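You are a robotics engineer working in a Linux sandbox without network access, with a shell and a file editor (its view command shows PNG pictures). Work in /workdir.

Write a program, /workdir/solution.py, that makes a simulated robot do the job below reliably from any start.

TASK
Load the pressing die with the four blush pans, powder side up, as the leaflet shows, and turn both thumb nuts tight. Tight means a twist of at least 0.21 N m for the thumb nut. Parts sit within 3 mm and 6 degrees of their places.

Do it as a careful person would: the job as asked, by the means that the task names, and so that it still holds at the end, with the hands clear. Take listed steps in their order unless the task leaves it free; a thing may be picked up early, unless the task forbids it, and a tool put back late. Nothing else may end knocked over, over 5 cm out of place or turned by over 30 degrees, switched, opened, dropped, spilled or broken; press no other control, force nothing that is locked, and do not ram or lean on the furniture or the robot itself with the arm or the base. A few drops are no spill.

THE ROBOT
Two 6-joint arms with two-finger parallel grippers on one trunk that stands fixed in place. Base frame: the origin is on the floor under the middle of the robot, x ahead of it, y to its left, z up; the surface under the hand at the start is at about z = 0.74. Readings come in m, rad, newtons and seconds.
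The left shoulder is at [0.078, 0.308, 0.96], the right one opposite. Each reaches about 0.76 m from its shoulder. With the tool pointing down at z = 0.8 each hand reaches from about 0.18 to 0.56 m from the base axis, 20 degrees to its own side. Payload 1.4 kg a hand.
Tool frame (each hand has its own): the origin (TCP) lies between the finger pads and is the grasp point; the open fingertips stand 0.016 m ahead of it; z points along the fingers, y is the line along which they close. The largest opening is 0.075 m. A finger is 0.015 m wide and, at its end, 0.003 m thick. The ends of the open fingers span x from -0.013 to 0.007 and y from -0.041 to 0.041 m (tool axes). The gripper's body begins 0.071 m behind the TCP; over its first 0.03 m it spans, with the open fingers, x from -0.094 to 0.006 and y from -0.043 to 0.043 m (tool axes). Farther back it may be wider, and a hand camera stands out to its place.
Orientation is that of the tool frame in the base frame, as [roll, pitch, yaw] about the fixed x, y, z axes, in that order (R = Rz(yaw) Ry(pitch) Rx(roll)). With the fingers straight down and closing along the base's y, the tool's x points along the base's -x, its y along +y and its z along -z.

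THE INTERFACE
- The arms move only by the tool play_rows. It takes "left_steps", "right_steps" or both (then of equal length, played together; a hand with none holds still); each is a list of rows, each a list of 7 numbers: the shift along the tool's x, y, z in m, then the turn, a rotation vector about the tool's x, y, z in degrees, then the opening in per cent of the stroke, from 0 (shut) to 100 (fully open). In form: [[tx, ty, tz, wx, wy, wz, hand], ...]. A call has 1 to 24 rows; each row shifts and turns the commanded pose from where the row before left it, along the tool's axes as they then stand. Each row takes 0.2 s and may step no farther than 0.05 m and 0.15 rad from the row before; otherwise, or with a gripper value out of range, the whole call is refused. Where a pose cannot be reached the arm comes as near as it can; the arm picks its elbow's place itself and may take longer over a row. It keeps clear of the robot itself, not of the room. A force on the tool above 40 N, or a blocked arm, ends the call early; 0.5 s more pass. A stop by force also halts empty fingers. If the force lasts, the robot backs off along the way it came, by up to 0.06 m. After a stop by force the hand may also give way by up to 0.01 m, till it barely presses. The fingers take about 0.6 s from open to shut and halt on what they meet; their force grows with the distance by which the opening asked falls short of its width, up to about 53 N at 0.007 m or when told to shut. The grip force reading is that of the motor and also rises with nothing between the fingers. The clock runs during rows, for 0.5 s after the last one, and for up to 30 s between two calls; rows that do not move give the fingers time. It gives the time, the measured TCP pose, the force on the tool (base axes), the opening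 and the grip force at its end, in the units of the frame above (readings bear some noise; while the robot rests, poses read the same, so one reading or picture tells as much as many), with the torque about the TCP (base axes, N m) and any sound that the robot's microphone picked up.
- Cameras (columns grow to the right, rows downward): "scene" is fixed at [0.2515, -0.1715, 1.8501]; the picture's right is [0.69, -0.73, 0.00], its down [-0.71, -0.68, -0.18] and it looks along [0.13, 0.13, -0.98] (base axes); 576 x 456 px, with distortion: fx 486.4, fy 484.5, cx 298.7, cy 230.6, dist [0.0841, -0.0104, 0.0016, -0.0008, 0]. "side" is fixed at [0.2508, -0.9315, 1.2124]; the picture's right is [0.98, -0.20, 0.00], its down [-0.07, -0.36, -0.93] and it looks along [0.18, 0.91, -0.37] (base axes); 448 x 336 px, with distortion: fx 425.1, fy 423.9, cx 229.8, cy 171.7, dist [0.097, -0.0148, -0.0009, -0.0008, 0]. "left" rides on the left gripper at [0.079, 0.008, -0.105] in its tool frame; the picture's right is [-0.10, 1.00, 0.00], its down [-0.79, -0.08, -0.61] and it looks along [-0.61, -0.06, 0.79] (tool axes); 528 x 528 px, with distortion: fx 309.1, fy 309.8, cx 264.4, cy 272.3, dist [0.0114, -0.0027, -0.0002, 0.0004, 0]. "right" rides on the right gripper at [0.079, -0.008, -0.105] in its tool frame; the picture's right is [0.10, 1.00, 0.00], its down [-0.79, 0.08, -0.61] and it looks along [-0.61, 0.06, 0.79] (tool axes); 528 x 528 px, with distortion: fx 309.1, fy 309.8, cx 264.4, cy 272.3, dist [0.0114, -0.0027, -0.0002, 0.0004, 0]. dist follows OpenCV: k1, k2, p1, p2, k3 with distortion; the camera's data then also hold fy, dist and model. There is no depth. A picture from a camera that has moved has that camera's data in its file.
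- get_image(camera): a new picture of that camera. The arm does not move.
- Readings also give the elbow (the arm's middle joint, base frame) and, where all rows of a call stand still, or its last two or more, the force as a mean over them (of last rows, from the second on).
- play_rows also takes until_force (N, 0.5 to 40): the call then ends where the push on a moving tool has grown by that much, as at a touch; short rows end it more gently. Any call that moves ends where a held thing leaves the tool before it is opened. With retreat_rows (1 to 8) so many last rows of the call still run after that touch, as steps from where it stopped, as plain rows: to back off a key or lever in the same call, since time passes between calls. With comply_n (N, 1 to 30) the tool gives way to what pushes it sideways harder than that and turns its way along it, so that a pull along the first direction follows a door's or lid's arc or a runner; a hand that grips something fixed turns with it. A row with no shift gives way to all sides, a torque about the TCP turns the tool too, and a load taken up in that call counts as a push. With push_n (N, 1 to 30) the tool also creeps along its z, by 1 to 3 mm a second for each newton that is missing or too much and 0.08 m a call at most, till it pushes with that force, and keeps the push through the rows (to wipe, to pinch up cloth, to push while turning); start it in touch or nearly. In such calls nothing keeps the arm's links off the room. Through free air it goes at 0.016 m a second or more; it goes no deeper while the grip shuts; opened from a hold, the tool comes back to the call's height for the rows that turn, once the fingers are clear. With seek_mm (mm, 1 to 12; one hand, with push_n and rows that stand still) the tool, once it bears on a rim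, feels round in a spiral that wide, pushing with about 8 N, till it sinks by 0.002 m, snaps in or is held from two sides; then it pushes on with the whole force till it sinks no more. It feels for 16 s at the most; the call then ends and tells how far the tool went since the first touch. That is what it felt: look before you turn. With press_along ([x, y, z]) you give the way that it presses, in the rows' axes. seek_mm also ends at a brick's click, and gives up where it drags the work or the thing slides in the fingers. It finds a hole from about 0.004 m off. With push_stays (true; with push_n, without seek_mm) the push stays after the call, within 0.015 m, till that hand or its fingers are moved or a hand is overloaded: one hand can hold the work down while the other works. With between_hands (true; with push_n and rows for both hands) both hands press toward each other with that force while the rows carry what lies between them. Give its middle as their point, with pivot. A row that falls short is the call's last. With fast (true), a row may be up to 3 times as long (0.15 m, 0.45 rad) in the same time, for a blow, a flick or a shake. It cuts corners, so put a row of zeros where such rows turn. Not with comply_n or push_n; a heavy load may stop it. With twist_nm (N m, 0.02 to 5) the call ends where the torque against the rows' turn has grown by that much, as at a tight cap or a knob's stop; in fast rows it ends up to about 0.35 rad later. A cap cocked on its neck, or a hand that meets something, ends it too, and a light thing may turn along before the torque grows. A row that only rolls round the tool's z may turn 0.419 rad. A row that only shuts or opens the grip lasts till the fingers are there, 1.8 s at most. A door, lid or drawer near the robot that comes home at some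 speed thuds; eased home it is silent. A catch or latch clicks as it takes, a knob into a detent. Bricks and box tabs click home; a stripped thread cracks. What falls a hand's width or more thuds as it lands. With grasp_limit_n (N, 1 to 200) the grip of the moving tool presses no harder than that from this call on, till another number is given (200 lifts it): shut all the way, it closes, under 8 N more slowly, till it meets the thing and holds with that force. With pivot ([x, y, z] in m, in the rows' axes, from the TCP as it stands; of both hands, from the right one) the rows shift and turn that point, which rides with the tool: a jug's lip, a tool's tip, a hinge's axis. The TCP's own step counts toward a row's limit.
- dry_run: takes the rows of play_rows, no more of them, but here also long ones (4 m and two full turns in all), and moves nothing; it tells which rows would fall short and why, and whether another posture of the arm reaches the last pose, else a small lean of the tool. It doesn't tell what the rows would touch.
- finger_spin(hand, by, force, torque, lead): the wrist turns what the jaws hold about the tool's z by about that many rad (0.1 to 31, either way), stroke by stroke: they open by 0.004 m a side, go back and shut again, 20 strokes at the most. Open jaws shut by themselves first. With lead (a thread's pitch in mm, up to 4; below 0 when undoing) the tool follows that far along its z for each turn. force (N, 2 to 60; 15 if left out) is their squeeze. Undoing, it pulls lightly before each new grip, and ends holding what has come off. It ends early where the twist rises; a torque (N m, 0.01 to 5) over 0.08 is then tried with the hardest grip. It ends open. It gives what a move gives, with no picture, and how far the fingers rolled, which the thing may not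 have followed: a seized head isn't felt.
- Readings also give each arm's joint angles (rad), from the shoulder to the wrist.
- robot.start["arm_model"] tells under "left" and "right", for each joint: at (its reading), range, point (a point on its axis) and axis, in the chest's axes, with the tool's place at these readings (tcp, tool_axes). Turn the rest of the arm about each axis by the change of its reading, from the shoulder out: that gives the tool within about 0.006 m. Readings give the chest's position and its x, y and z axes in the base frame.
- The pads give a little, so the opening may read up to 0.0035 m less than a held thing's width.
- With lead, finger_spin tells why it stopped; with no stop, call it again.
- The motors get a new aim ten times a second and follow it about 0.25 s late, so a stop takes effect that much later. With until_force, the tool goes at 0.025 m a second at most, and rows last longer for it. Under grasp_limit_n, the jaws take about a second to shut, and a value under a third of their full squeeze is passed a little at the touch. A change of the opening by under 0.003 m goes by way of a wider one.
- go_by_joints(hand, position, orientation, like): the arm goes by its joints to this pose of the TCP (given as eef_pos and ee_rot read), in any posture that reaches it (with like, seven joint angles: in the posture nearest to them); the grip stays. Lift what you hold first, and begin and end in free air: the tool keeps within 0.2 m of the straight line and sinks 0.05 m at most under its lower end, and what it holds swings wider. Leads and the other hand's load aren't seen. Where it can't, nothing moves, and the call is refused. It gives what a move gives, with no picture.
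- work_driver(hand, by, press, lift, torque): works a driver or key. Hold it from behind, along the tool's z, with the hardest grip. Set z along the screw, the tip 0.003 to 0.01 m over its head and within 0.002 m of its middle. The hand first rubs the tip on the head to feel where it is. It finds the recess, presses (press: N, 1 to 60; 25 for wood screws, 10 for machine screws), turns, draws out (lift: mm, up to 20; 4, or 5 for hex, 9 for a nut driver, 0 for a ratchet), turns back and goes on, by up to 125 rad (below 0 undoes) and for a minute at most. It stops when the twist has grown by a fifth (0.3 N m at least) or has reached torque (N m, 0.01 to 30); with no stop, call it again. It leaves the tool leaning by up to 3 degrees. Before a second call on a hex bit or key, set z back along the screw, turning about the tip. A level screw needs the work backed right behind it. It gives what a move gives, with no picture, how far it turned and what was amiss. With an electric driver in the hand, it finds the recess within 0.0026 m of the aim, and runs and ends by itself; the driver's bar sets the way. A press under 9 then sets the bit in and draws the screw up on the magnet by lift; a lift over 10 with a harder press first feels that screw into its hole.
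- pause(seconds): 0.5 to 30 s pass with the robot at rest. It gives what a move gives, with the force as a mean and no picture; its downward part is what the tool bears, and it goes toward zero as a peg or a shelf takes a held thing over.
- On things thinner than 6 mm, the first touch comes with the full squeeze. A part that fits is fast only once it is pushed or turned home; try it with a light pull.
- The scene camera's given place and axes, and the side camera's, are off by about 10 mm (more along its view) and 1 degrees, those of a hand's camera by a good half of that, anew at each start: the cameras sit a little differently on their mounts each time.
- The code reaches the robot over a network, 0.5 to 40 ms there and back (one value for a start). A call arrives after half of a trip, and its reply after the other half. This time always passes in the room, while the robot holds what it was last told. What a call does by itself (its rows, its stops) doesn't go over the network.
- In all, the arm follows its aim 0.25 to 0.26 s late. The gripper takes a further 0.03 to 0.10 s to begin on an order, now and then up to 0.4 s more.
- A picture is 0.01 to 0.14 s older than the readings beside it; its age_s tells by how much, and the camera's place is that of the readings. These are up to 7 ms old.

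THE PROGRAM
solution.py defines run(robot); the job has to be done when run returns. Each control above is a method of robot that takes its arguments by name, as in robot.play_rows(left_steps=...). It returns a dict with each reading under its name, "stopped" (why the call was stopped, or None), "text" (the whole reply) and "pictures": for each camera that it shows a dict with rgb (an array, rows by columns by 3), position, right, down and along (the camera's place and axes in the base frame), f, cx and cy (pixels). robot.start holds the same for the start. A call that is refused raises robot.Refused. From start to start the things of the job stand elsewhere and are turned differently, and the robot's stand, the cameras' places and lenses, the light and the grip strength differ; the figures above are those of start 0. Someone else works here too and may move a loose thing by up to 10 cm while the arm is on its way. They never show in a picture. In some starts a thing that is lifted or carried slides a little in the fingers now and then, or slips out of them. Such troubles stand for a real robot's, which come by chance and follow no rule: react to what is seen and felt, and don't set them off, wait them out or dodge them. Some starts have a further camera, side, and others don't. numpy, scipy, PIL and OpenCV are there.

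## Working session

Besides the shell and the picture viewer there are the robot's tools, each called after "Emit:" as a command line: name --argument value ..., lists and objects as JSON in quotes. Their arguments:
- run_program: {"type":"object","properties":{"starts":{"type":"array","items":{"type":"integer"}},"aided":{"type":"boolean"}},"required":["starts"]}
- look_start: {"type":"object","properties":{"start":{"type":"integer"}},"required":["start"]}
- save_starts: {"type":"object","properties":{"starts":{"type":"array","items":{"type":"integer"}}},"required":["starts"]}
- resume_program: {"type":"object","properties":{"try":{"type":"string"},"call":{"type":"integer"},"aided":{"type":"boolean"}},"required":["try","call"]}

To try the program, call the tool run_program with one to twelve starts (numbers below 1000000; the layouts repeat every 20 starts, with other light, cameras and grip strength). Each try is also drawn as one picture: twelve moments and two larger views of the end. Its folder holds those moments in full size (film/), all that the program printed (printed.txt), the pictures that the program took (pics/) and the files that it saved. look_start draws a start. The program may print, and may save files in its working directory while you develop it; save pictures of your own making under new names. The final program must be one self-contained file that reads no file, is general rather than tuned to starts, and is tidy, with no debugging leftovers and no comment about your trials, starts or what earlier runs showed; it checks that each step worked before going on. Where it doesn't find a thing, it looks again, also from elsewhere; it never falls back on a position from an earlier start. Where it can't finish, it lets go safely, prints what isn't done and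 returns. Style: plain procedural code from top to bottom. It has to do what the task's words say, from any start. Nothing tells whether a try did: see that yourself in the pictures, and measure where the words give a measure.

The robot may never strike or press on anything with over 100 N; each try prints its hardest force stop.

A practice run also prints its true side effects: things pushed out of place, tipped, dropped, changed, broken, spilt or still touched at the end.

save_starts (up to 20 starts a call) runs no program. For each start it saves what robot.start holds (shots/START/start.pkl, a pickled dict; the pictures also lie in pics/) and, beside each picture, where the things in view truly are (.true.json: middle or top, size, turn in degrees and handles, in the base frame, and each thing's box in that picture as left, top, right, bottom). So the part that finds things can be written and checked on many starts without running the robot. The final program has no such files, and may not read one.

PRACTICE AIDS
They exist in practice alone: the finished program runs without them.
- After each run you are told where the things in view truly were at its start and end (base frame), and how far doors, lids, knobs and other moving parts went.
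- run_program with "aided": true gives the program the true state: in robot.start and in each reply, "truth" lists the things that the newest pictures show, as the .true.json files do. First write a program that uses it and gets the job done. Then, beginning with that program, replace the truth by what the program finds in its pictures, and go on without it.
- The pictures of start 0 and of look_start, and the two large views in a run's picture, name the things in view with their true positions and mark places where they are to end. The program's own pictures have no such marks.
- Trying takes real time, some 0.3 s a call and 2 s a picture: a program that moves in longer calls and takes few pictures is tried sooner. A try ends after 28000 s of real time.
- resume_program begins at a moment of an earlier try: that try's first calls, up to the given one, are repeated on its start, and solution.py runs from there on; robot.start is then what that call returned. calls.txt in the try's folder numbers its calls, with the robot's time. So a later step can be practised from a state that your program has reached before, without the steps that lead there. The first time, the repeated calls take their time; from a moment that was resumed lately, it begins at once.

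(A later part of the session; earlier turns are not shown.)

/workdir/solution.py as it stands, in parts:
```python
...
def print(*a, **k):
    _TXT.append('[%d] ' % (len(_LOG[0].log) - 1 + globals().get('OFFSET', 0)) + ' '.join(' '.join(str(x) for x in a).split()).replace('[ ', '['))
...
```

```bash
cd /workdir && cat src/40_edges.py src/60_grasp.py | grep -v '#dbg'
```

```text
# ---------------------------------------------------------------- fitting the parts' edges to a picture

def arm_blocks(arm, q, gap):
    """An arm as convex blocks in the base frame: fingers, housing, then links."""
    T, points, _ = true_links(arm, q)
    blocks = [apply(T, block) for block in finger_blocks(gap) + housing_blocks(gap)]
    for a, b in zip(points[1:4], points[2:5]):
        along = unit(b - a)
        across = unit(np.cross(points[3] - points[0], UP))
        frame = pose(a, np.column_stack([across, np.cross(along, across), along]))
        blocks.append(apply(frame, corners((-0.045, 0.045), (-0.042, 0.042), (-0.035, np.linalg.norm(b - a) + 0.035))))
    return blocks


def new_shot(world, name, picture):
    shot = {"name": name, "camera": world["cameras"][name], "rgb": np.asarray(picture["rgb"], np.float32), "lens": lens_of(picture)}
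    mask_robot(world, shot)
    return shot


def mask_robot(world, shot):
    """Note for each pixel how near the robot itself is, where it shows."""
    to_camera = inverse(place(shot["camera"]))
    depth = np.full(shot["rgb"].shape[:2], 9.0, np.float32)
    patches = []
    for hand in HANDS:
        blocks = arm_blocks(world[hand], world[hand]["q"], world[hand]["gap"])
        for block in blocks[:-5] if hand == shot["name"] else blocks:
            points = skin(apply(to_camera, block), 0.02)
            points = points[points[:, 2] > 0.01]
            if len(points) > 2:
                patches.append((points[:, 2].min(), cv2.convexHull(np.round(project(shot["lens"], points)).astype(np.int32))))
    for near, hull in sorted(patches, key=lambda patch: -patch[0]):
        cv2.fillConvexPoly(depth, hull, float(near))
    shot.update(robot=cv2.erode(depth, np.ones((7, 7))), maps={})


def unhidden(world, eye, points, without):
    """Which points of the base frame no thing hides from the eye."""
    starts = points + 0.003 * (eye - points) / np.linalg.norm(eye - points, axis=1)[:, None]
    seen = np.ones(len(points), bool)
    for other in world["things"]:
        if other["known"] and not any(other is body for body in without) and seen.any():
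            back = inverse(place(other))
            for solid in SHAPES[other["kind"]]:
                if solid["z"][1] - solid["z"][0] > 0.001:
                    grow = -0.001 if other["kind"] == "board" else 0.0005
                    seen[seen] = ~hidden_by(solid, apply(back, starts[seen]), apply(back, eye), grow)
    return seen


def in_sight(world, shot, points, without=()):
    """Which points of the base frame the picture shows."""
    C = place(shot["camera"])
    local = apply(inverse(C), points)
    pixels = project(shot["lens"], local).astype(int)
    seen = (local[:, 2] > 0.03) & (pixels > 3).all(1) & (pixels < np.array(shot["robot"].shape[::-1]) - 4).all(1)
    seen[seen] = shot["robot"][pixels[seen, 1], pixels[seen, 0]] > local[seen, 2] + 0.01
    seen[seen] = unhidden(world, C[:3, 3], points[seen], without)
    return seen


def own_edges(shot, kind, T):
    rows, seen = edges_of(SHAPES[kind], apply(inverse(T), place(shot["camera"])[:3, 3]))
    return rows[seen]


def visible_edges(world, shot, body, T):
    if body["kind"] == "arm":
        return finger_edges(body["gap"])
    rows = own_edges(shot, body["kind"], T)
    return rows[in_sight(world, shot, apply(T, rows[:, :3]), [body])]


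def edge_pixels(lens, M, rows):
    """Pixel, direction, normal and length in the picture of each edge sample."""
    pixels = project(lens, apply(M, rows[:, :3]))
    along = 10 * (project(lens, apply(M, rows[:, :3] + 0.1 * rows[:, 3:6])) - pixels)
    length = np.linalg.norm(along, axis=1) + 1e-9
    along /= length[:, None]
    return pixels, along, along[:, ::-1] * [1, -1], length


def pixel_rates(lens, M, points):
    """How the pixels of a body's points move with its twist."""
    local = apply(M, points)
    D = np.stack([project(lens, local + 1e-5 * axis) - project(lens, local) for axis in M[:3, :3].T], -1) / 1e-5
    return np.concatenate([D, np.cross(points[:, None], D)], -1)


def edges_across(rgb, pixels, along, normal, reach):
    """Offsets and strengths of the colour steps on each sample's normal."""
    steps = np.arange(-reach - 1.5, reach + 1.51, 0.5)
    line = pixels[:, None] + steps[None, :, None] * normal[:, None]
    colours = sum(sample(rgb, line + k * along[:, None]) for k in (-1.2, 0, 1.2)) / 3
    slope = np.linalg.norm(colours[:, 4:] - colours[:, :-4] + colours[:, 3:-1] - colours[:, 1:-3], axis=2) / 2
    before, here, after = slope[:, :-2], slope[:, 1:-1], slope[:, 2:]
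    peak = (here > before) & (here >= after) & (here > 6) & (here > 0.25 * here.max(1, keepdims=True))
    return steps[3:-3] + peak * 0.25 * (before - after) / np.minimum(before - 2 * here + after, -1e-6), peak * here


def fit_edges(shot, items, prior, reaches):
    """Fit bodies, given as (edge rows, pose), to the picture.

    Gives their twists, the information and the pull for the filter, and the share of each outline that was found."""
    to_camera, twists = inverse(place(shot["camera"])), np.zeros((len(items), 6))
    for reach in reaches:
        found = []
        for (rows, T), twist in zip(items, twists):
            M = to_camera @ T @ twisted(twist)
            pixels, along, normal, length = edge_pixels(shot["lens"], M, rows)
            offsets, strengths = edges_across(shot["rgb"], pixels, along, normal, reach)
            rates = np.einsum("mi,mij->mj", normal, pixel_rates(shot["lens"], M, rows[:, :3]))
            found.append((rates, offsets + (rates @ twist)[:, None], strengths, rows[:, 6] * np.minimum(length / 2, 2)))
        for slack in np.geomspace(reach / 2, max(reach / 6, 0.6), 5):
            blocks, pulls, shares = [], [], []
            for (rates, offsets, strengths, weights), twist in zip(found, twists):
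                misses = offsets - (rates @ twist)[:, None]
                best = np.arange(len(rates)), np.argmax(np.sqrt(strengths) / (1 + (misses / slack / 2) ** 2), 1)
                clear = strengths[best] ** 2 / (strengths[best] ** 2 + 15 ** 2)
                w = weights * clear / (1 + (misses[best] / slack) ** 2) ** 2
                blocks.append(rates.T @ (rates * w[:, None]))
                pulls.append(rates.T @ (w * offsets[best]))
                shares.append(np.average((np.abs(misses[best]) < 0.9) & (clear > 0), weights=weights))
            H, pull = block_diag(*blocks), np.concatenate(pulls)
            twists = (prior @ np.linalg.solve(np.eye(len(H)) + H @ prior, pull)).reshape(-1, 6)
    return twists, H, pull, np.array(shares)


def error_floor(shot, body):
    """The error that one picture of a body has, however many edges it shows."""
    to_eye = apply(inverse(place(body)), place(shot["camera"])[:3, 3])
    size = 0.03 if body["kind"] == "arm" else min(HALF[body["kind"]].max(), 0.08)
    across = (0.5 if body["kind"] == "board" else 0.15) * np.linalg.norm(to_eye) / shot["lens"][0]
    depth = max(across / size, 0.02 * (body["kind"] in SMALL_PARTS)) * to_eye
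    return block_diag(across ** 2 * np.eye(3) + np.outer(depth, depth), (across / size) ** 2 * np.eye(3))


def misfit(world, shot, thing, T, spread):
    """By how many pixels a thing's outline lies off the pose T, and the share of it that was found."""
    rows = visible_edges(world, shot, thing, T)
    if len(rows) < 14:
        return 0.0, 0.0
    twists, _, _, shares = fit_edges(shot, [(rows, T)], np.diag(np.square(spread)), (5, 3, 2.5))
    M = inverse(place(shot["camera"])) @ T
    view = unit(inverse(M)[:3, 3])
    twists[0, :3] -= np.clip(twists[0, :3] @ view, -0.004, 0.004) * view
    pixels, _, normal, _ = edge_pixels(shot["lens"], M, rows)
    moved = np.sum(normal * (project(shot["lens"], apply(M @ twisted(twists[0]), rows[:, :3])) - pixels), 1)
    return np.percentile(np.abs(moved), 90), shares[0]


def measure(world, shot, bodies, reaches=(4, 2.5), enough=0.5, overall=0.0):
    """Update the filter from those bodies whose outline is found to a large enough share, if that of all together is too."""
    items = [(visible_edges(world, shot, body, place(body)), place(body)) for body in bodies]
    keep = [k for k, (rows, _) in enumerate(items) if len(rows) >= 14]
    while keep:
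        G = relative_sensitivity(world, [bodies[k] for k in keep], shot["camera"])
        floor = block_diag(*[error_floor(shot, bodies[k]) for k in keep])
        _, H, pull, shares = fit_edges(shot, [items[k] for k in keep], G @ world["P"] @ G.T + floor, reaches)
        if np.average(shares, weights=[len(items[k][0]) for k in keep]) < overall:
            break
        if shares.min() >= enough:
            absorb(world, G, floor, H, pull)
            return True
        keep = [k for k, share in zip(keep, shares) if share >= enough]
    return False


# ---------------------------------------------------------------- choosing grasps
# A grasp is a dict: "G" is the tool's pose in the thing's own axes as it lies, and "held" once it is gripped;
# "width" is what lies between the pads, "gap" the opening on the way there. Grasps with the same "like" hold it alike.

PAD = np.array([-0.0015, 0.0, 0.011])
TIP_CORNERS = np.array([[0.0051, 0.0, 0.0166], [-0.006, 0.0, 0.0166]])
# How far down a part the fingertips reach, from its middle.
TIP_LEVEL = {"blush pan": -0.001, "brass punch": -0.001, "thrust collar": -0.0028, "thumb nut": -0.005}


def pad_at(point, R):
    return pose(np.array(point) - R @ PAD, R)


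def way_up(T):
    """Upward, within the plane between the pads."""
    return unit(UP - T[2, 1] * T[:3, 1])


def round_grasp(kind, heading, lean, short=0.0):
    """Across a round part, this much short of its middle."""
    R = tool_axes(heading, lean)
    end = np.sign(np.cos(lean)) * (abs(np.cos(lean)) > 0.45)
    height = end * (TIP_LEVEL[kind] + min(short, 0.001) - np.min(end * (TIP_CORNERS - PAD) @ R[2]))
    return pad_at([-short * np.cos(heading), -short * np.sin(heading), height], R)


def askew(thing, grasps, skews):
    """The grasps turned about the upright by each of these angles; the thing swivels into line as the fingers shut."""
    turned = []
    for grasp, skew in itertools.product(grasps, skews):
        pad = apply(grasp["held"], PAD)
        G = pose(pad, turn(place(thing)[2, :3] * skew * DEG)) @ shifted(grasp["held"], -pad)
        turned.append(dict(grasp, G=G, skew=skew, cost=grasp["cost"] + abs(skew) / 8,
                           gap=grasp["width"] + grasp.get("slack", 0.013) + 0.0004 * abs(skew)))
    return turned


def from_nearer_shoulder(thing):
    return min(((place(thing)[:3, 3] - arm_root(hand)) * [1, 1, 0] for hand in HANDS), key=np.linalg.norm)


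def round_grasps(thing):
    """A part at arm's length gets a finer choice: also short of its middle, or askew."""
    kind, T, out, grasps = thing["kind"], place(thing), from_nearer_shoulder(thing), []
    far = np.linalg.norm(out) > 0.63
    spin = inverse(T) @ spun_toward(T, out if abs(T[2, 2]) > 0.99 else -UP)
    for lean in range(-180, 180, 2 if far or T[2, 2] < -0.9 else 6):
        for heading in range(0, 360, 15):
            ahead = (T @ spin)[:3, :3] @ tool_axes(heading * DEG, lean * DEG)[:, 2]
            if ahead[2] < -0.5 and (ahead @ unit(out) > 0.4 or not far):
                grasps += [{"held": spin @ round_grasp(kind, heading * DEG, lean * DEG, short), "width": 2 * HALF[kind][0],
                            "like": (lean, short), "cost": min(abs(lean - 15) / 18, 1.8) + 700 * short}
                           for short in ((0.0, 0.002, 0.004) if far else (0.0,))]
        if kind != "blush pan" and abs(T[2, 2]) < 0.3:
            grasps += [{"held": spin @ pad_at([0, 0, 0], tool_axes(lean * DEG, 0, side * np.pi / 2)), "width": 2 * HALF[kind][2],
                        "like": side, "cost": 2.5} for side in (1, -1)]
    return askew(thing, grasps, (0, -10, 10, -20, 20) if far and abs(T[2, 2]) < 0.95 else (0,))


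def plate_grasps(thing):
    """Across the plate's width, near its middle, at arm's length also askew; the thin nest plate also by the web between two pockets."""
    half, thin, grasps = HALF[thing["kind"]], thing["kind"] == "nest plate", []
    for lean, heading in itertools.product([*range(-24, 43, 6), 45], (0, 180)):
        R, awkward = tool_axes(heading * DEG, lean * DEG), abs(lean - 21) / 30 + max(lean - 36, 0) / 15
        tips = -np.min((TIP_CORNERS - PAD) @ R[2])
        if thin and lean >= 0:
            grasps += [{"held": pad_at([0, y, tips + 0.0003 - half[2]], R), "width": 0.0114, "cost": awkward + 20 * abs(y)}
                       for y in (-0.042, 0.0, 0.042)]
        for bank, lift in itertools.product(np.array([-27, -21, -15, -8, 0, 8, 15, 21, 27]) * DEG, (0.001, 0.003, 0.0045, 0.006)):
            R = tool_axes((heading + 90) * DEG, lean * DEG, bank)
            bite = tips - lift + half[2] * np.cos(bank) - half[0] * abs(np.sin(bank))
            cost = 2 * thin + awkward + 2.3 * abs(bank) + 100 * lift + 500 * max(0.005 - bite, 0)
            width = 2 * (half[0] * np.cos(bank) + half[2] * abs(np.sin(bank)))
            grasps += [{"held": pad_at([0, y, 0] + lift * way_up(R), R), "width": width, "slack": 0.013 - 0.011 * abs(bank),
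                        "cost": cost + 25 * abs(y) + (1500 + 8000 * abs(bank)) * y * y}
                       for y in np.array([0, -10, 10, -20, 20, -35, 35, -55, 55, -76, 76]) / 1000 if bite > 0.0028 and lift < half[2]]
    far = np.linalg.norm(from_nearer_shoulder(thing)) > 0.6
    return askew(thing, [dict(grasp, like=k) for k, grasp in enumerate(grasps)], (0, -6, 6, -12, 12, -18, 18) if far else (0,))


def hover(T, share=1.0):
    return shifted(T, share * (0.025 * way_up(T) - 0.022 * T[:3, 2]))


def grip_room(world, T, gap, without, berth=0.007):
    """How much room the open gripper has at a pose; its housing has to keep a wider berth than its fingers."""
    points = gripper_points(round(gap, 3))
    tips = points[:, 2] > -0.02
    return min(room(world, apply(T, points[tips]), without), room(world, apply(T, points[~tips]), without) - berth)


def strain(arm, poses, margin=0.0):
    """Cost of how near these poses come to the end of the arm's range; None if one comes nearer than the margin."""
    least = 1.0
    for T in poses:
        q, spare = readings_for(arm, T)
        least = min(least, spare)
        if least < margin:
            return None
    return 0.008 / max(least, 0.004) + 400 * max(0.004 - least, 0) + 0.15 * abs(q[5])


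def turns_of(kind):
    return [pose(R=turn(UP * yaw)) for yaw in np.arange(0, 360, 10 if kind in SMALL_PARTS else 180) * DEG]


def way_in(world, hand, thing, G, width, seat, margin):
    """Cost and pose of the thing for the best way to put it on its seat as it is held; None if there is none."""
    drop = POST_TOP + BOARD_TOP + 0.015 - seat[2, 3] if SHAPES[thing["kind"]][0]["holes"] else 0.025
    ways = []
    for spin in turns_of(thing["kind"]) if G[2, 2] < -0.6 and -0.73 + 30 * margin < G[2, 0] < 0.1 else ():
        cost = strain(world[hand], [shifted(seat @ spin @ G, UP * drop), seat @ spin @ G], margin - 0.003)
        if cost is not None:
            eye = apply(inverse(place(world["die"])) @ seat @ spin @ G, world["cameras"][hand]["T"][:3, 3])
            rim = apply(inverse(place(world["die"])) @ seat, SHAPES[thing["kind"]][0]["rim"][:, :3])
            hidden = np.any([hidden_by(post, rim, eye, 0.001) for post in SHAPES["die"][3:]], 0)
            ways.append((cost + 3 * hidden.mean(), seat @ spin))
    beneath = [thing, world["die"]] + [world[kind] for kind in PLATES if world[kind]["parent"] is world["die"]]
    best = None
    for cost, T in sorted(ways, key=lambda way: way[0]):
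        if best is None or cost < best[0]:
            free = grip_room(world, T @ G, width + 0.004, beneath)
            lift, gap = (0.0, width - 0.004) if thing["kind"] == "guide plate" else (0.004, width + 0.004)
            if free > margin - 0.001 and grip_room(world, shifted(T @ G, lift * UP), gap, [thing]) > margin:
                cost += 250 * max(0.005 - free, 0)
                best = (cost, T) if best is None or cost < best[0] else best
    return best


def open_places(world, thing):
    """Level, empty places where a thing can be put down to be gripped anew."""
    size = HALF[thing["kind"]][:2] + 0.025 * (thing["kind"] in SMALL_PARTS)
    patch = corners(*[np.linspace(-half, half, 3 + int(half / 0.045) * 4) for half in size], [0])[:, :2]
    found = []
    for x, y, _ in apply(place(world["board"]), corners(np.arange(-0.25, 0.03, 0.02), np.arange(-0.28, 0.29, 0.02), [0])):
        ground = ground_height(world, patch + [x, y], [thing])
        if np.ptp(ground) < 0.002 and ground[0] < BOARD_TOP + 0.003:
            free = room(world, np.column_stack([patch + [x, y], ground + 0.005]), [thing], floor=False)
            found.append((np.hypot(x - 0.36, y) - 3 * free + (free < 0.005), np.array([x, y, ground[0]])))
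    places = []
    for _, point in sorted(found, key=lambda entry: entry[0]):
        if all(np.linalg.norm(point - other) > 0.07 for other in places):
            places.append(point)
    return places[:7]


def way_down(world, hand, thing, G, width, places):
    """Cost and pose of the thing for the best way to put it down (upright if that can be, a plate in line with the die), or None."""
    kind, arm = thing["kind"], world[hand]
    facing = inverse(spun_toward(pose(), np.cross(G[:3, 1], UP) + 1e-3 * G[:3, 2]))
    attitudes = [(0, 0, 3 if kind in SMALL_PARTS else 9)]
    if kind in SMALL_PARTS:
        attitudes += [(0, side * tilt, 3 + tilt / 12) for tilt in (10, 20) for side in (1, -1)]
        attitudes += [(0, 90, 7), (0, -90, 7)] + [(90, 0, 7), (-90, 0, 7)] * (kind != "blush pan") + [(0, 180, 16)]
    for roll, pitch, price in attitudes:
        R = turn(np.array([roll, pitch, 0]) * DEG) @ facing[:3, :3]
        if R[2] @ G[:3, 2] > -0.55:
            continue
        ways = []
        for (rank, point), yaw in itertools.product(enumerate(places), np.arange(0, 360, 30) * DEG):
            out = point - arm_root(hand)
            T = pose(point - UP * (SURFACE[kind] @ R[2]).min(), turn(UP * (yaw + np.arctan2(out[1], out[0]))) @ R)
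            cost = strain(arm, [T @ G, hover(T @ G)]) if np.hypot(*out[:2]) < 0.53 else None
            if cost is not None:
                cost += 4 * abs(T[0, 1]) if kind in PLATES else (abs(R[2, 2]) < 0.5) * (1 + unit(out[:2]) @ T[:2, 2])
                ways.append((price + cost + 0.2 * rank + 2 * thing["times put down"], T))
        for cost, T in sorted(ways, key=lambda way: way[0])[:12]:
            points = apply(T, SURFACE[kind])
            if (grip_room(world, T @ G, width + 0.012, [thing], 0.004) > 0.0002 and room(world, points, [thing], False) > 0.008
                    and np.ptp(ground_height(world, points[:, :2], [thing])) < 0.002):
                return cost, at_rest(world, thing, T)
    return None


def line_of_sight(world, hand, P):
    """Points between the hand's camera, shortly before the pose P, and what it is to grip there."""
    return np.linspace(apply(hover(P, 0.4), world["cameras"][hand]["T"][:3, 3]), apply(P, PAD), 20)[:16] - 0.004 * UP


def neighbours(world, hand, P, gap, others):
    """How far other parts are from the gripper on its way to the pose P, or from its camera's line of sight."""
    points = np.vstack([apply(hover(P, share), gripper_points(round(gap, 3))) for share in (0, 0.5)] + [line_of_sight(world, hand, P)])
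    points = points[points[:, 2] < P[2, 3] + 0.04]
    return np.array([outside(SHAPES[other["kind"]][0], apply(inverse(place(other)), points)).min() for other in others])


def plan_grasp(world, thing, seat):
    """The cheapest grasp that puts the thing on its seat, if it has one, or else brings it to a free place; None if there is none.

    The grasp also names the small parts that are "in the way" and have to go first."""
    T, options, known, places = place(thing), [], {}, None
    others = [other for other in lying_about(world, [thing]) if other["kind"] in SMALL_PARTS and other["parent"] is None
              and apart(T, place(other))[0] < 0.22]
    for grasp, hand in itertools.product(round_grasps(thing) if thing["kind"] in SMALL_PARTS else plate_grasps(thing), HANDS):
        P = T @ grasp["G"]
        cost = strain(world[hand], [P, hover(P)], -0.0045) if P[2, 2] < -0.5 and joints_for(hand, P)[1] > -0.03 else None
        if cost is not None:
            tried = sum(h == hand and apart(P, F)[0] < 0.01 and apart(P, F)[1] < 0.3 for h, F in world["failed grasps"])
            options.append((grasp["cost"] + cost + 2 * abs(P[2, 1]) + tried + 0.5 * (hand != world["working"]), hand, grasp))
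    best, loose = (np.inf, None), [thing] + others
    for direct, (cost, hand, grasp) in itertools.product((True, False)[seat is None:], sorted(options, key=lambda option: option[0])):
        like, P, gap = (direct, hand, grasp["like"]), T @ grasp["G"], grasp["gap"]
        if cost + known.get(like, 0.2 if direct else 3.2 if thing["kind"] in SMALL_PARTS else 9.2) >= best[0]:
            continue
        if grasp["skew"] and thing["kind"] in PLATES:
            if room(world, apply(P @ inverse(grasp["held"]), SURFACE[thing["kind"]]) + 0.008 * UP, [thing]) < 0.005:
                continue
        if grip_room(world, P, gap, loose, 0.002) < -0.0005 or grip_room(world, hover(P, 0.5), gap, loose) < 0.002:
            continue
        near = neighbours(world, hand, P, gap, others)
        free = min([*near, room(world, apply(P, gripper_points(round(gap, 3))), loose, False)])
        cost += 300 * np.clip(0.007 - free, 0, 0.007) + 3 * np.sum(near < 0.001) - 500 * min(grip_room(world, P, gap, loose), 0)
        cost += 2 * (room(world, line_of_sight(world, hand, P), loose, False) < 0 and thing["kind"] in SMALL_PARTS)
        if like not in known:
            if direct:
                way = way_in(world, hand, thing, grasp["held"], grasp["width"], seat_pose(world, seat), 0.0005)
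            else:
                places = open_places(world, thing) if places is None else places
                way = way_down(world, hand, thing, grasp["held"], grasp["width"], places)
            known[like] = np.inf if way is None else way[0]
        if cost + known[like] < best[0]:
            best = (cost + known[like], {**grasp, "hand": hand, "in the way": [other for other, d in zip(others, near) if d < 0.001]})
    return best[1]
```

```bash
cd /workdir && cat > final.sh <<'E'
#!/bin/bash
cd /workdir; cat src/*.py | grep -v '#dbg' | python3 -c "
import sys,re
s=re.sub(r'\n+(# -{20,})',r'\n\n\n\1',sys.stdin.read()); s=re.sub(r'\n{4,}','\n\n\n',s)
sys.stdout.write(s.rstrip()+'\n')" > ${1:-solution.py}; python3 -m py_compile ${1:-solution.py}
E
./final.sh && python3 - <<'E'
import symtable,builtins,re
src=open('solution.py').read(); ns={}; exec(src,ns)
def walk(t):
    for s in t.get_symbols():
        if s.is_global() and s.is_referenced() and s.get_name() not in ns and not hasattr(builtins,s.get_name()): print('undefined',t.get_name(),s.get_name())
    for c in t.get_children(): walk(c)
walk(symtable.symtable(src,'s','exec'))
print(len(src.split('\n')),max(map(len,src.split('\n'))))
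E
grep -n 'print(\|open(\|truth\|pickle\|sleep' solution.py | cut -c1-170; md5sum solution.py; cp solution.py tmp/final_036.py
```

```text
undefined top y
undefined top x
undefined top line
undefined top kind
2346 140
1235:            print("A move was refused:", refusal)
1703:    print("The", arm["load"]["kind"], "slipped from the fingers.")
2335:        print("Not done: " + "; ".join(undone))
2337:        print("The die is loaded; the nuts held %.2f and %.2f N m." % tuple(seat["twist"] for seat in world["seats"][-2:]))
68a0b8f1bea1063b8425efe17fb401cb  solution.py
```

Emit:
run_program --starts '[1001,2002,3004,4005,5006,6009,7012,8016,9018,10008]'

```text
start 1001: the program ran to its end; ended at 1442 s after 797 calls; force stops 0; side effects: none; picture: runs/036_start1001/film.png
truly, at the start (base frame, m): nest plate middle [0.55, 0.302, 0.763], turned 0.0 degrees; guide plate middle [0.55, 0.218, 0.767], turned 0.0 degrees; pressure bar middle [0.65, 0.04, 0.766], turned -90.0 degrees; blush pan middle [0.396, 0.011, 0.752], turned 12.0 degrees; brass punch middle [0.416, -0.295, 0.753], turned 62.0 degrees; blush pan middle [0.666, -0.154, 0.757], turned 170.0 degrees; brass punch middle [0.625, -0.29, 0.753], turned -168.0 degrees; blush pan middle [0.456, 0.015, 0.757], turned -24.0 degrees; brass punch middle [0.685, -0.289, 0.753], turned -129.0 degrees; blush pan middle [0.544, -0.214, 0.757], turned -136.0 degrees; brass punch middle [0.616, -0.228, 0.765], turned -96.0 degrees; thrust collar middle [0.407, 0.06, 0.757], turned 118.0 degrees; thrust collar middle [0.364, -0.166, 0.745], turned -79.0 degrees; thumb nut middle [0.377, -0.049, 0.748], turned -154.0 degrees; thumb nut middle [0.394, -0.238, 0.751], turned -108.0 degrees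; die base middle [0.545, 0.04, 0.797], turned -90.0 degrees
truly, at the end (base frame, m): nest plate middle [0.545, 0.041, 0.777], turned 90.0 degrees; guide plate middle [0.545, 0.041, 0.787], turned -90.0 degrees; pressure bar middle [0.545, 0.041, 0.816], turned -90.0 degrees; blush pan middle [0.545, 0.061, 0.779], turned -29.0 degrees; brass punch middle [0.545, -0.022, 0.797], turned 52.0 degrees; blush pan middle [0.545, 0.019, 0.779], turned -168.0 degrees; brass punch middle [0.545, 0.02, 0.797], turned -118.0 degrees; blush pan middle [0.545, 0.104, 0.779], turned 47.0 degrees; brass punch middle [0.545, 0.063, 0.797], turned -79.0 degrees; blush pan middle [0.545, -0.022, 0.779], turned -84.0 degrees; brass punch middle [0.545, 0.104, 0.797], turned -65.0 degrees; thrust collar middle [0.545, 0.138, 0.826], turned 143.0 degrees; thrust collar middle [0.545, -0.057, 0.827], turned -79.0 degrees; thumb nut middle [0.545, 0.138, 0.84], turned 71.0 degrees; thumb nut middle [0.545, -0.058, 0.84], turned -43.0 degrees; pink face cloth middle [0.256, -0.665, 0.761], its own corners [[0.233, -0.576, 0.743], [0.288, -0.669, 0.743], [0.258, -0.773, 0.743], [0.162, -0.622, 0.743]], 33% lying open
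The brass punch slipped from the fingers.
The brass punch slipped from the fingers.
The thumb nut slipped from the fingers.
The die is loaded; the nuts held 0.42 and 0.52 N m.

start 2002: the program ran to its end; ended at 1390 s after 791 calls; force stops 0; side effects: none; picture: runs/036_start2002/film.png
truly, at the start (base frame, m): nest plate middle [0.55, 0.352, 0.763], turned 0.0 degrees; guide plate middle [0.55, 0.268, 0.767], turned 0.0 degrees; pressure bar middle [0.65, 0.09, 0.766], turned -90.0 degrees; blush pan middle [0.752, -0.216, 0.745], turned 113.0 degrees; brass punch middle [0.65, -0.207, 0.765], turned 180.0 degrees; blush pan middle [0.346, 0.041, 0.745], turned 113.0 degrees; brass punch middle [0.433, -0.196, 0.765], turned -147.0 degrees; blush pan middle [0.312, -0.043, 0.745], turned -14.0 degrees; brass punch middle [0.425, -0.089, 0.765], turned -112.0 degrees; blush pan middle [0.612, -0.103, 0.757], turned 45.0 degrees; brass punch middle [0.515, -0.246, 0.756], turned 1.0 degrees; thrust collar middle [0.238, 0.024, 0.745], turned -7.0 degrees; thrust collar middle [0.33, 0.14, 0.745], turned 43.0 degrees; thumb nut middle [0.414, 0.031, 0.76], turned 57.0 degrees; thumb nut middle [0.375, 0.268, 0.748], turned -169.0 degrees; die base middle [0.545, 0.09, 0.797], turned -90.0 degrees
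truly, at the end (base frame, m): nest plate middle [0.546, 0.09, 0.777], turned -90.0 degrees; guide plate middle [0.545, 0.091, 0.787], turned -90.0 degrees; pressure bar middle [0.545, 0.09, 0.816], turned -90.0 degrees; blush pan middle [0.546, 0.027, 0.779], turned 123.0 degrees; brass punch middle [0.545, 0.028, 0.797], turned 170.0 degrees; blush pan middle [0.546, 0.153, 0.779], turned -164.0 degrees; brass punch middle [0.545, 0.112, 0.797], turned -47.0 degrees; blush pan middle [0.545, 0.111, 0.779], turned 15.0 degrees; brass punch middle [0.546, 0.154, 0.797], turned -54.0 degrees; blush pan middle [0.545, 0.069, 0.779], turned 65.0 degrees; brass punch middle [0.545, 0.07, 0.797], turned 39.0 degrees; thrust collar middle [0.545, -0.008, 0.827], turned 52.0 degrees; thrust collar middle [0.546, 0.188, 0.827], turned 62.0 degrees; thumb nut middle [0.545, -0.008, 0.84], turned 140.0 degrees; thumb nut middle [0.545, 0.188, 0.84], turned -114.0 degrees; pink face cloth middle [0.256, -0.615, 0.761], its own corners [[0.233, -0.526, 0.743], [0.288, -0.619, 0.743], [0.258, -0.723, 0.743], [0.162, -0.572, 0.743]], 33% lying open
The die is loaded; the nuts held 0.52 and 0.44 N m.

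start 3004: the program ran to its end; ended at 1291 s after 733 calls; force stops 0; side effects: none; picture: runs/036_start3004/film.png
truly, at the start (base frame, m): nest plate middle [0.55, 0.202, 0.763], turned 0.0 degrees; guide plate middle [0.55, 0.118, 0.767], turned 0.0 degrees; pressure bar middle [0.65, -0.06, 0.766], turned -90.0 degrees; blush pan middle [0.438, -0.064, 0.757], turned -33.0 degrees; brass punch middle [0.409, -0.317, 0.765], turned 105.0 degrees; blush pan middle [0.496, -0.39, 0.745], turned 17.0 degrees; brass punch middle [0.621, -0.246, 0.765], turned 130.0 degrees; blush pan middle [0.664, -0.336, 0.757], turned -101.0 degrees; brass punch middle [0.576, -0.39, 0.753], turned 30.0 degrees; blush pan middle [0.339, -0.175, 0.745], turned -112.0 degrees; brass punch middle [0.675, -0.4, 0.753], turned 103.0 degrees; thrust collar middle [0.288, 0.078, 0.745], turned -150.0 degrees; thrust collar middle [0.534, -0.306, 0.757], turned -16.0 degrees; thumb nut middle [0.387, -0.246, 0.748], turned 36.0 degrees; thumb nut middle [0.35, -0.05, 0.748], turned -177.0 degrees; die base middle [0.545, -0.06, 0.797], turned -90.0 degrees
truly, at the end (base frame, m): nest plate middle [0.546, -0.059, 0.777], turned 90.0 degrees; guide plate middle [0.546, -0.059, 0.787], turned -90.0 degrees; pressure bar middle [0.545, -0.059, 0.816], turned -90.0 degrees; blush pan middle [0.546, 0.003, 0.779], turned -3.0 degrees; brass punch middle [0.546, -0.038, 0.797], turned 151.0 degrees; blush pan middle [0.545, -0.122, 0.779], turned 137.0 degrees; brass punch middle [0.546, 0.004, 0.797], turned 161.0 degrees; blush pan middle [0.545, -0.08, 0.779], turned -71.0 degrees; brass punch middle [0.546, -0.08, 0.797], turned 129.0 degrees;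 blush pan middle [0.546, -0.039, 0.779], turned -122.0 degrees; brass punch middle [0.545, -0.122, 0.797], turned 110.0 degrees; thrust collar middle [0.545, 0.039, 0.827], turned 169.0 degrees; thrust collar middle [0.545, -0.158, 0.827], turned -5.0 degrees; thumb nut middle [0.545, 0.038, 0.84], turned 6.0 degrees; thumb nut middle [0.545, -0.158, 0.84], turned -93.0 degrees; pink face cloth middle [0.256, -0.765, 0.761], its own corners [[0.233, -0.676, 0.743], [0.288, -0.769, 0.743], [0.258, -0.873, 0.743], [0.162, -0.722, 0.743]], 33% lying open
The die is loaded; the nuts held 0.43 and 0.49 N m.

start 4005: the program ran to its end; ended at 1346 s after 763 calls; force stops 0; side effects: none; picture: runs/036_start4005/film.png
truly, at the start (base frame, m): nest plate middle [0.55, 0.402, 0.763], turned 0.0 degrees; guide plate middle [0.55, 0.318, 0.767], turned 0.0 degrees; pressure bar middle [0.65, 0.14, 0.766], turned -90.0 degrees; blush pan middle [0.27, -0.005, 0.745], turned 173.0 degrees; brass punch middle [0.446, 0.182, 0.765], turned -152.0 degrees; blush pan middle [0.315, 0.073, 0.745], turned -18.0 degrees; brass punch middle [0.7, -0.199, 0.756], turned 12.0 degrees; blush pan middle [0.312, -0.097, 0.745], turned 34.0 degrees; brass punch middle [0.681, -0.016, 0.765], turned 2.0 degrees; blush pan middle [0.568, -0.181, 0.752], turned -179.0 degrees; brass punch middle [0.445, 0.01, 0.765], turned 74.0 degrees; thrust collar middle [0.331, 0.013, 0.745], turned -88.0 degrees; thrust collar middle [0.295, 0.263, 0.745], turned -10.0 degrees; thumb nut middle [0.393, 0.125, 0.751], turned 67.0 degrees; thumb nut middle [0.442, -0.18, 0.754], turned -179.0 degrees; pink face cloth middle [0.256, -0.565, 0.761], its own corners [[0.233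, -0.476, 0.743], [0.288, -0.569, 0.743], [0.258, -0.673, 0.743], [0.162, -0.522, 0.743]], 33% lying open
truly, at the end (base frame, m): nest plate middle [0.545, 0.14, 0.777], turned -90.0 degrees; guide plate middle [0.545, 0.14, 0.787], turned -90.0 degrees; pressure bar middle [0.546, 0.14, 0.816], turned -90.0 degrees; blush pan middle [0.545, 0.161, 0.779], turned -157.0 degrees; brass punch middle [0.545, 0.203, 0.797], turned 177.0 degrees; blush pan middle [0.545, 0.203, 0.779], turned -31.0 degrees; brass punch middle [0.545, 0.077, 0.797], turned -24.0 degrees; blush pan middle [0.545, 0.119, 0.779], turned 44.0 degrees; brass punch middle [0.545, 0.119, 0.797], turned 52.0 degrees; blush pan middle [0.545, 0.078, 0.779], turned -79.0 degrees; brass punch middle [0.545, 0.162, 0.797], turned 64.0 degrees; thrust collar middle [0.544, 0.042, 0.827], turned -68.0 degrees; thrust collar middle [0.545, 0.238, 0.827], turned 30.0 degrees; thumb nut middle [0.545, 0.238, 0.84], turned 127.0 degrees; thumb nut middle [0.545, 0.042, 0.84], turned -15.0 degrees; pink face cloth middle [0.256, -0.565, 0.761], its own corners [[0.233, -0.476, 0.743], [0.288, -0.569, 0.743], [0.258, -0.673, 0.743], [0.162, -0.522, 0.743]], 33% lying open
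The die is loaded; the nuts held 0.64 and 0.53 N m.

start 5006: the program ran to its end; ended at 1655 s after 924 calls; force stops 0; side effects: none; picture: runs/036_start5006/film.png
truly, at the start (base frame, m): nest plate middle [0.55, 0.252, 0.763], turned 0.0 degrees; guide plate middle [0.55, 0.168, 0.767], turned 0.0 degrees; pressure bar middle [0.65, -0.01, 0.766], turned -90.0 degrees; blush pan middle [0.447, -0.055, 0.757], turned 169.0 degrees; brass punch middle [0.437, 0.007, 0.765], turned 76.0 degrees; blush pan middle [0.75, -0.265, 0.745], turned 82.0 degrees; brass punch middle [0.542, -0.31, 0.765], turned 73.0 degrees; blush pan middle [0.441, -0.203, 0.757], turned -147.0 degrees; brass punch middle [0.495, -0.243, 0.765], turned 77.0 degrees; blush pan middle [0.481, -0.332, 0.751], turned 67.0 degrees; brass punch middle [0.653, -0.293, 0.765], turned 37.0 degrees; thrust collar middle [0.367, -0.015, 0.745], turned -109.0 degrees; thrust collar middle [0.362, 0.15, 0.745], turned 127.0 degrees; thumb nut middle [0.391, -0.335, 0.748], turned -168.0 degrees; thumb nut middle [0.374, -0.153, 0.748], turned -121.0 degrees; die base middle [0.545, -0.01, 0.797], turned -90.0 degrees
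truly, at the end (base frame, m): nest plate middle [0.545, -0.009, 0.777], turned 90.0 degrees; guide plate middle [0.545, -0.009, 0.787], turned -90.0 degrees; pressure bar middle [0.545, -0.01, 0.816], turned -90.0 degrees; blush pan middle [0.545, 0.054, 0.779], turned -122.0 degrees; brass punch middle [0.544, 0.012, 0.797], turned 56.0 degrees; blush pan middle [0.545, -0.03, 0.779], turned 131.0 degrees; brass punch middle [0.545, -0.072, 0.797], turned 66.0 degrees; blush pan middle [0.545, 0.012, 0.779], turned -126.0 degrees; brass punch middle [0.545, -0.029, 0.797], turned 118.0 degrees; blush pan middle [0.545, -0.072, 0.779], turned 140.0 degrees; brass punch middle [0.545, 0.054, 0.797], turned 138.0 degrees; thrust collar middle [0.544, -0.108, 0.827], turned -141.0 degrees; thrust collar middle [0.545, 0.088, 0.827], turned 129.0 degrees; thumb nut middle [0.545, -0.108, 0.84], turned -66.0 degrees; thumb nut middle [0.545, 0.088, 0.84], turned -114.0 degrees; pink face cloth middle [0.256, -0.715, 0.761], its own corners [[0.233, -0.626, 0.743], [0.288, -0.719, 0.743], [0.258, -0.823, 0.743], [0.162, -0.672, 0.743]], 33% lying open
The die is loaded; the nuts held 0.49 and 0.55 N m.

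start 6009: the program ran to its end; ended at 1292 s after 725 calls; force stops 0; side effects: none; picture: runs/036_start6009/film.png
truly, at the start (base frame, m): nest plate middle [0.55, 0.352, 0.763], turned 0.0 degrees; guide plate middle [0.55, 0.268, 0.767], turned 0.0 degrees; pressure bar middle [0.65, 0.09, 0.766], turned -90.0 degrees; blush pan middle [0.393, -0.008, 0.751], turned 156.0 degrees; brass punch middle [0.606, -0.24, 0.753], turned -50.0 degrees; blush pan middle [0.262, -0.178, 0.745], turned -128.0 degrees; brass punch middle [0.463, -0.033, 0.765], turned 32.0 degrees; blush pan middle [0.537, -0.068, 0.757], turned 140.0 degrees; brass punch middle [0.713, -0.191, 0.757], turned 78.0 degrees; blush pan middle [0.623, -0.064, 0.757], turned 177.0 degrees; brass punch middle [0.387, -0.135, 0.758], turned 162.0 degrees; thrust collar middle [0.343, 0.046, 0.745], turned 96.0 degrees; thrust collar middle [0.474, -0.204, 0.757], turned 129.0 degrees; thumb nut middle [0.349, 0.099, 0.748], turned -73.0 degrees; thumb nut middle [0.354, 0.16, 0.748], turned 77.0 degrees; pink face cloth middle [0.256, -0.615, 0.761], its own corners [[0.233, -0.526, 0.743], [0.288, -0.619, 0.743], [0.258, -0.723, 0.743], [0.162, -0.572, 0.743]], 33% lying open
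truly, at the end (base frame, m): nest plate middle [0.545, 0.091, 0.777], turned -90.0 degrees; guide plate middle [0.545, 0.091, 0.787], turned -90.0 degrees; pressure bar middle [0.545, 0.09, 0.816], turned -90.0 degrees; blush pan middle [0.545, 0.153, 0.779], turned 111.0 degrees; brass punch middle [0.545, 0.029, 0.797], turned -63.0 degrees; blush pan middle [0.546, 0.027, 0.779], turned -111.0 degrees; brass punch middle [0.545, 0.154, 0.797], turned 21.0 degrees; blush pan middle [0.546, 0.069, 0.779], turned 159.0 degrees; brass punch middle [0.545, 0.071, 0.797], turned 104.0 degrees; blush pan middle [0.545, 0.111, 0.779], turned -163.0 degrees; brass punch middle [0.545, 0.112, 0.797], turned 111.0 degrees; thrust collar middle [0.545, 0.189, 0.826], turned 125.0 degrees; thrust collar middle [0.545, -0.008, 0.827], turned 157.0 degrees; thumb nut middle [0.545, -0.008, 0.84], turned 60.0 degrees; thumb nut middle [0.545, 0.188, 0.84], turned -49.0 degrees; pink face cloth middle [0.256, -0.615, 0.761], its own corners [[0.233, -0.526, 0.743], [0.288, -0.619, 0.743], [0.258, -0.723, 0.743], [0.162, -0.572, 0.743]], 33% lying open
The die is loaded; the nuts held 0.42 and 0.69 N m.

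start 7012: the program ran to its end; ended at 1948 s after 1013 calls; force stops 0; side effects: none; picture: runs/036_start7012/film.png
truly, at the start (base frame, m): nest plate middle [0.55, 0.302, 0.763], turned 0.0 degrees; guide plate middle [0.55, 0.218, 0.767], turned 0.0 degrees; pressure bar middle [0.65, 0.04, 0.766], turned -90.0 degrees; blush pan middle [0.463, -0.081, 0.757], turned -129.0 degrees; brass punch middle [0.387, -0.042, 0.756], turned -99.0 degrees; blush pan middle [0.516, -0.192, 0.757], turned 4.0 degrees; brass punch middle [0.367, -0.173, 0.753], turned 64.0 degrees; blush pan middle [0.459, -0.181, 0.757], turned 126.0 degrees; brass punch middle [0.59, -0.193, 0.765], turned -57.0 degrees; blush pan middle [0.687, -0.225, 0.757], turned 6.0 degrees; brass punch middle [0.621, -0.305, 0.756], turned -180.0 degrees; thrust collar middle [0.325, 0.05, 0.745], turned 113.0 degrees; thrust collar middle [0.374, -0.263, 0.745], turned 151.0 degrees; thumb nut middle [0.677, -0.171, 0.76], turned 41.0 degrees; thumb nut middle [0.412, 0.083, 0.76], turned 154.0 degrees; pink face cloth middle [0.256, -0.665, 0.761], its own corners [[0.233, -0.576, 0.743], [0.288, -0.669, 0.743], [0.258, -0.773, 0.743], [0.162, -0.622, 0.743]], 33% lying open
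truly, at the end (base frame, m): nest plate middle [0.546, 0.04, 0.777], turned -90.0 degrees; guide plate middle [0.546, 0.04, 0.787], turned -90.0 degrees; pressure bar middle [0.546, 0.04, 0.816], turned -90.0 degrees; blush pan middle [0.546, 0.103, 0.779], turned -48.0 degrees; brass punch middle [0.546, 0.103, 0.797], turned -44.0 degrees; blush pan middle [0.546, 0.019, 0.779], turned 24.0 degrees; brass punch middle [0.546, 0.061, 0.797], turned 64.0 degrees; blush pan middle [0.546, 0.061, 0.779], turned 126.0 degrees; brass punch middle [0.545, 0.019, 0.797], turned -30.0 degrees; blush pan middle [0.546, -0.023, 0.779], turned -34.0 degrees; brass punch middle [0.545, -0.023, 0.797], turned 70.0 degrees; thrust collar middle [0.546, 0.138, 0.827], turned 133.0 degrees; thrust collar middle [0.546, -0.057, 0.827], turned -176.0 degrees; thumb nut middle [0.545, -0.058, 0.84], turned 156.0 degrees; thumb nut middle [0.545, 0.138, 0.84], turned -150.0 degrees; pink face cloth middle [0.256, -0.665, 0.761], its own corners [[0.233, -0.576, 0.743], [0.288, -0.669, 0.743], [0.258, -0.773, 0.743], [0.162, -0.622, 0.743]], 33% lying open
The brass punch slipped from the fingers.
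The brass punch slipped from the fingers.
The thrust collar slipped from the fingers.
The die is loaded; the nuts held 0.43 and 0.49 N m.

start 8016: the program ran to its end; ended at 1313 s after 776 calls; force stops 0; side effects: none; picture: runs/036_start8016/film.png
truly, at the start (base frame, m): nest plate middle [0.55, 0.352, 0.763], turned 0.0 degrees; guide plate middle [0.55, 0.268, 0.767], turned 0.0 degrees; pressure bar middle [0.65, 0.09, 0.766], turned -90.0 degrees; blush pan middle [0.418, -0.122, 0.757], turned -179.0 degrees; brass punch middle [0.445, 0.128, 0.765], turned 14.0 degrees; blush pan middle [0.466, 0.056, 0.757], turned 3.0 degrees; brass punch middle [0.35, -0.103, 0.753], turned -57.0 degrees; blush pan middle [0.534, -0.166, 0.757], turned -164.0 degrees; brass punch middle [0.52, -0.073, 0.765], turned -12.0 degrees; blush pan middle [0.401, -0.221, 0.754], turned -71.0 degrees; brass punch middle [0.646, -0.124, 0.765], turned 44.0 degrees; thrust collar middle [0.41, 0.299, 0.757], turned -88.0 degrees; thrust collar middle [0.314, 0.017, 0.745], turned 163.0 degrees; thumb nut middle [0.362, 0.124, 0.748], turned -41.0 degrees; thumb nut middle [0.521, -0.25, 0.748], turned -174.0 degrees; black sock tray middle [0.485, -0.375, 0.757], turned -90.0 degrees
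truly, at the end (base frame, m): nest plate middle [0.545, 0.091, 0.777], turned -90.0 degrees; guide plate middle [0.545, 0.091, 0.787], turned -90.0 degrees; pressure bar middle [0.546, 0.09, 0.816], turned -90.0 degrees; blush pan middle [0.545, 0.111, 0.779], turned -170.0 degrees; brass punch middle [0.545, 0.154, 0.797], turned 54.0 degrees; blush pan middle [0.545, 0.154, 0.779], turned -29.0 degrees; brass punch middle [0.545, 0.07, 0.797], turned -58.0 degrees; blush pan middle [0.545, 0.069, 0.779], turned -124.0 degrees; brass punch middle [0.545, 0.111, 0.797], turned -34.0 degrees; blush pan middle [0.546, 0.027, 0.779], turned -3.0 degrees; brass punch middle [0.545, 0.028, 0.797], turned 33.0 degrees; thrust collar middle [0.546, 0.188, 0.827], turned -99.0 degrees; thrust collar middle [0.546, -0.007, 0.827], turned 180.0 degrees; thumb nut middle [0.545, 0.188, 0.84], turned 53.0 degrees; thumb nut middle [0.545, -0.008, 0.84], turned -54.0 degrees; pink face cloth middle [0.256, -0.615, 0.761], its own corners [[0.233, -0.526, 0.743], [0.288, -0.619, 0.743], [0.258, -0.723, 0.743], [0.162, -0.572, 0.743]], 33% lying open
The die is loaded; the nuts held 0.42 and 0.69 N m.

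start 9018: the program ran to its end; ended at 1318 s after 750 calls; force stops 0; side effects: none; picture: runs/036_start9018/film.png
truly, at the start (base frame, m): nest plate middle [0.55, 0.302, 0.763], turned 0.0 degrees; guide plate middle [0.544, 0.396, 0.747], turned 1.0 degrees; pressure bar middle [0.65, 0.04, 0.766], turned -90.0 degrees; blush pan middle [0.504, -0.195, 0.757], turned -155.0 degrees; brass punch middle [0.367, -0.101, 0.753], turned 50.0 degrees; blush pan middle [0.377, -0.187, 0.745], turned -23.0 degrees; brass punch middle [0.453, -0.057, 0.765], turned 145.0 degrees; blush pan middle [0.34, 0.109, 0.745], turned -38.0 degrees; brass punch middle [0.645, -0.261, 0.765], turned 22.0 degrees; blush pan middle [0.506, -0.269, 0.757], turned 179.0 degrees; brass punch middle [0.627, -0.141, 0.765], turned -163.0 degrees; thrust collar middle [0.356, 0.205, 0.745], turned -141.0 degrees; thrust collar middle [0.459, 0.011, 0.757], turned 39.0 degrees; thumb nut middle [0.385, 0.033, 0.748], turned 58.0 degrees; thumb nut middle [0.362, -0.259, 0.748], turned -22.0 degrees; pink face cloth middle [0.256, -0.665, 0.761], its own corners [[0.233, -0.576, 0.743], [0.288, -0.669, 0.743], [0.258, -0.773, 0.743], [0.162, -0.622, 0.743]], 33% lying open
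truly, at the end (base frame, m): nest plate middle [0.544, 0.04, 0.777], turned 90.0 degrees; guide plate middle [0.545, 0.041, 0.787], turned -90.0 degrees; pressure bar middle [0.545, 0.04, 0.816], turned -90.0 degrees; blush pan middle [0.545, 0.019, 0.779], turned -135.0 degrees; brass punch middle [0.545, 0.062, 0.797], turned 50.0 degrees; blush pan middle [0.544, 0.061, 0.779], turned -6.0 degrees; brass punch middle [0.545, 0.104, 0.797], turned -153.0 degrees; blush pan middle [0.545, 0.103, 0.779], turned -139.0 degrees; brass punch middle [0.545, -0.022, 0.797], turned 20.0 degrees; blush pan middle [0.545, -0.023, 0.779], turned -101.0 degrees; brass punch middle [0.545, 0.02, 0.797], turned -133.0 degrees; thrust collar middle [0.546, 0.138, 0.827], turned -150.0 degrees; thrust collar middle [0.544, -0.058, 0.827], turned 28.0 degrees; thumb nut middle [0.545, 0.138, 0.84], turned 47.0 degrees; thumb nut middle [0.545, -0.058, 0.84], turned 58.0 degrees; pink face cloth middle [0.256, -0.665, 0.761], its own corners [[0.233, -0.576, 0.743], [0.288, -0.669, 0.743], [0.258, -0.773, 0.743], [0.162, -0.622, 0.743]], 33% lying open
The die is loaded; the nuts held 0.42 and 0.45 N m.

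start 10008: the program ran to its end; ended at 1518 s after 854 calls; force stops 0; side effects: none; picture: runs/036_start10008/film.png
truly, at the start (base frame, m): nest plate middle [0.55, 0.252, 0.763], turned 0.0 degrees; guide plate middle [0.55, 0.168, 0.767], turned 0.0 degrees; pressure bar middle [0.65, -0.01, 0.766], turned -90.0 degrees; blush pan middle [0.496, -0.182, 0.757], turned -29.0 degrees; brass punch middle [0.369, -0.309, 0.753], turned 131.0 degrees; blush pan middle [0.4, 0.048, 0.754], turned -82.0 degrees; brass punch middle [0.729, -0.262, 0.756], turned -98.0 degrees; blush pan middle [0.354, -0.023, 0.745], turned 10.0 degrees; brass punch middle [0.585, -0.206, 0.765], turned 15.0 degrees; blush pan middle [0.442, -0.259, 0.757], turned -141.0 degrees; brass punch middle [0.648, -0.187, 0.765], turned -73.0 degrees; thrust collar middle [0.325, -0.077, 0.745], turned -104.0 degrees; thrust collar middle [0.355, -0.153, 0.745], turned -10.0 degrees; thumb nut middle [0.593, -0.305, 0.76], turned 146.0 degrees; thumb nut middle [0.532, -0.31, 0.76], turned 160.0 degrees; pink face cloth middle [0.256, -0.715, 0.761], its own corners [[0.233, -0.626, 0.743], [0.288, -0.719, 0.743], [0.258, -0.823, 0.743], [0.162, -0.672, 0.743]], 33% lying open
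truly, at the end (base frame, m): nest plate middle [0.545, -0.009, 0.777], turned 90.0 degrees; guide plate middle [0.545, -0.009, 0.787], turned -90.0 degrees; pressure bar middle [0.545, -0.009, 0.816], turned -90.0 degrees; blush pan middle [0.545, -0.03, 0.779], turned -9.0 degrees; brass punch middle [0.545, -0.072, 0.797], turned 130.0 degrees; blush pan middle [0.545, 0.053, 0.779], turned -168.0 degrees; brass punch middle [0.545, -0.03, 0.797], turned -13.0 degrees; blush pan middle [0.545, 0.012, 0.779], turned -1.0 degrees; brass punch middle [0.545, 0.012, 0.797], turned 54.0 degrees; blush pan middle [0.545, -0.072, 0.779], turned 169.0 degrees; brass punch middle [0.545, 0.054, 0.797], turned -54.0 degrees; thrust collar middle [0.545, 0.089, 0.826], turned -84.0 degrees; thrust collar middle [0.546, -0.108, 0.827], turned -20.0 degrees; thumb nut middle [0.545, 0.088, 0.84], turned -2.0 degrees; thumb nut middle [0.545, -0.108, 0.84], turned -56.0 degrees; pink face cloth middle [0.256, -0.715, 0.761], its own corners [[0.233, -0.626, 0.743], [0.288, -0.719, 0.743], [0.258, -0.823, 0.743], [0.162, -0.672, 0.743]], 33% lying open
The die is loaded; the nuts held 0.44 and 0.55 N m.
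```

```bash
cd /workdir && r=runs/036_start1001; ls $r/pics | wc -l; ls $r/pics | sed -n '1,6p;200,206p'; sed -n '1,3p;215,228p' $r/calls.txt | cut -c1-220; f=$(ls $r/pics/*.json 2>/dev/null | sed -n 100p); [ -n "$f" ] && cat $f | head -c 700
```

```text
410
000_left.json
000_left.png
000_right.json
000_right.png
000_scene.json
000_scene.png
348_right.png
350_right.json
350_right.png
357_right.json
357_right.png
359_right.json
359_right.png
1 4.0 s play_rows
2 7.4 s play_rows
3 7.4 s get_image
215 348.7 s get_image
216 353.5 s play_rows
217 353.5 s get_image
218 353.6 s get_image
219 354.9 s play_rows
220 355.0 s get_image
221 356.0 s play_rows
222 356.0 s get_image
223 357.0 s play_rows
224 357.0 s get_image
225 358.0 s play_rows
226 358.0 s get_image
227 359.4 s play_rows
228 360.7 s play_rows
{"position": [0.2778, -0.3048, 0.8599], "right": [-0.1018, 0.9942, -0.0371], "down": [0.3177, 0.0678, 0.9458], "along": [0.9427, 0.0846, -0.3228], "f": 309.1, "cx": 264.4, "cy": 272.3, "fy": 309.8, "dist": [0.0114, -0.0027, -0.0002, 0.0004, 0], "model": "radial", "age_s": 0.026}
```

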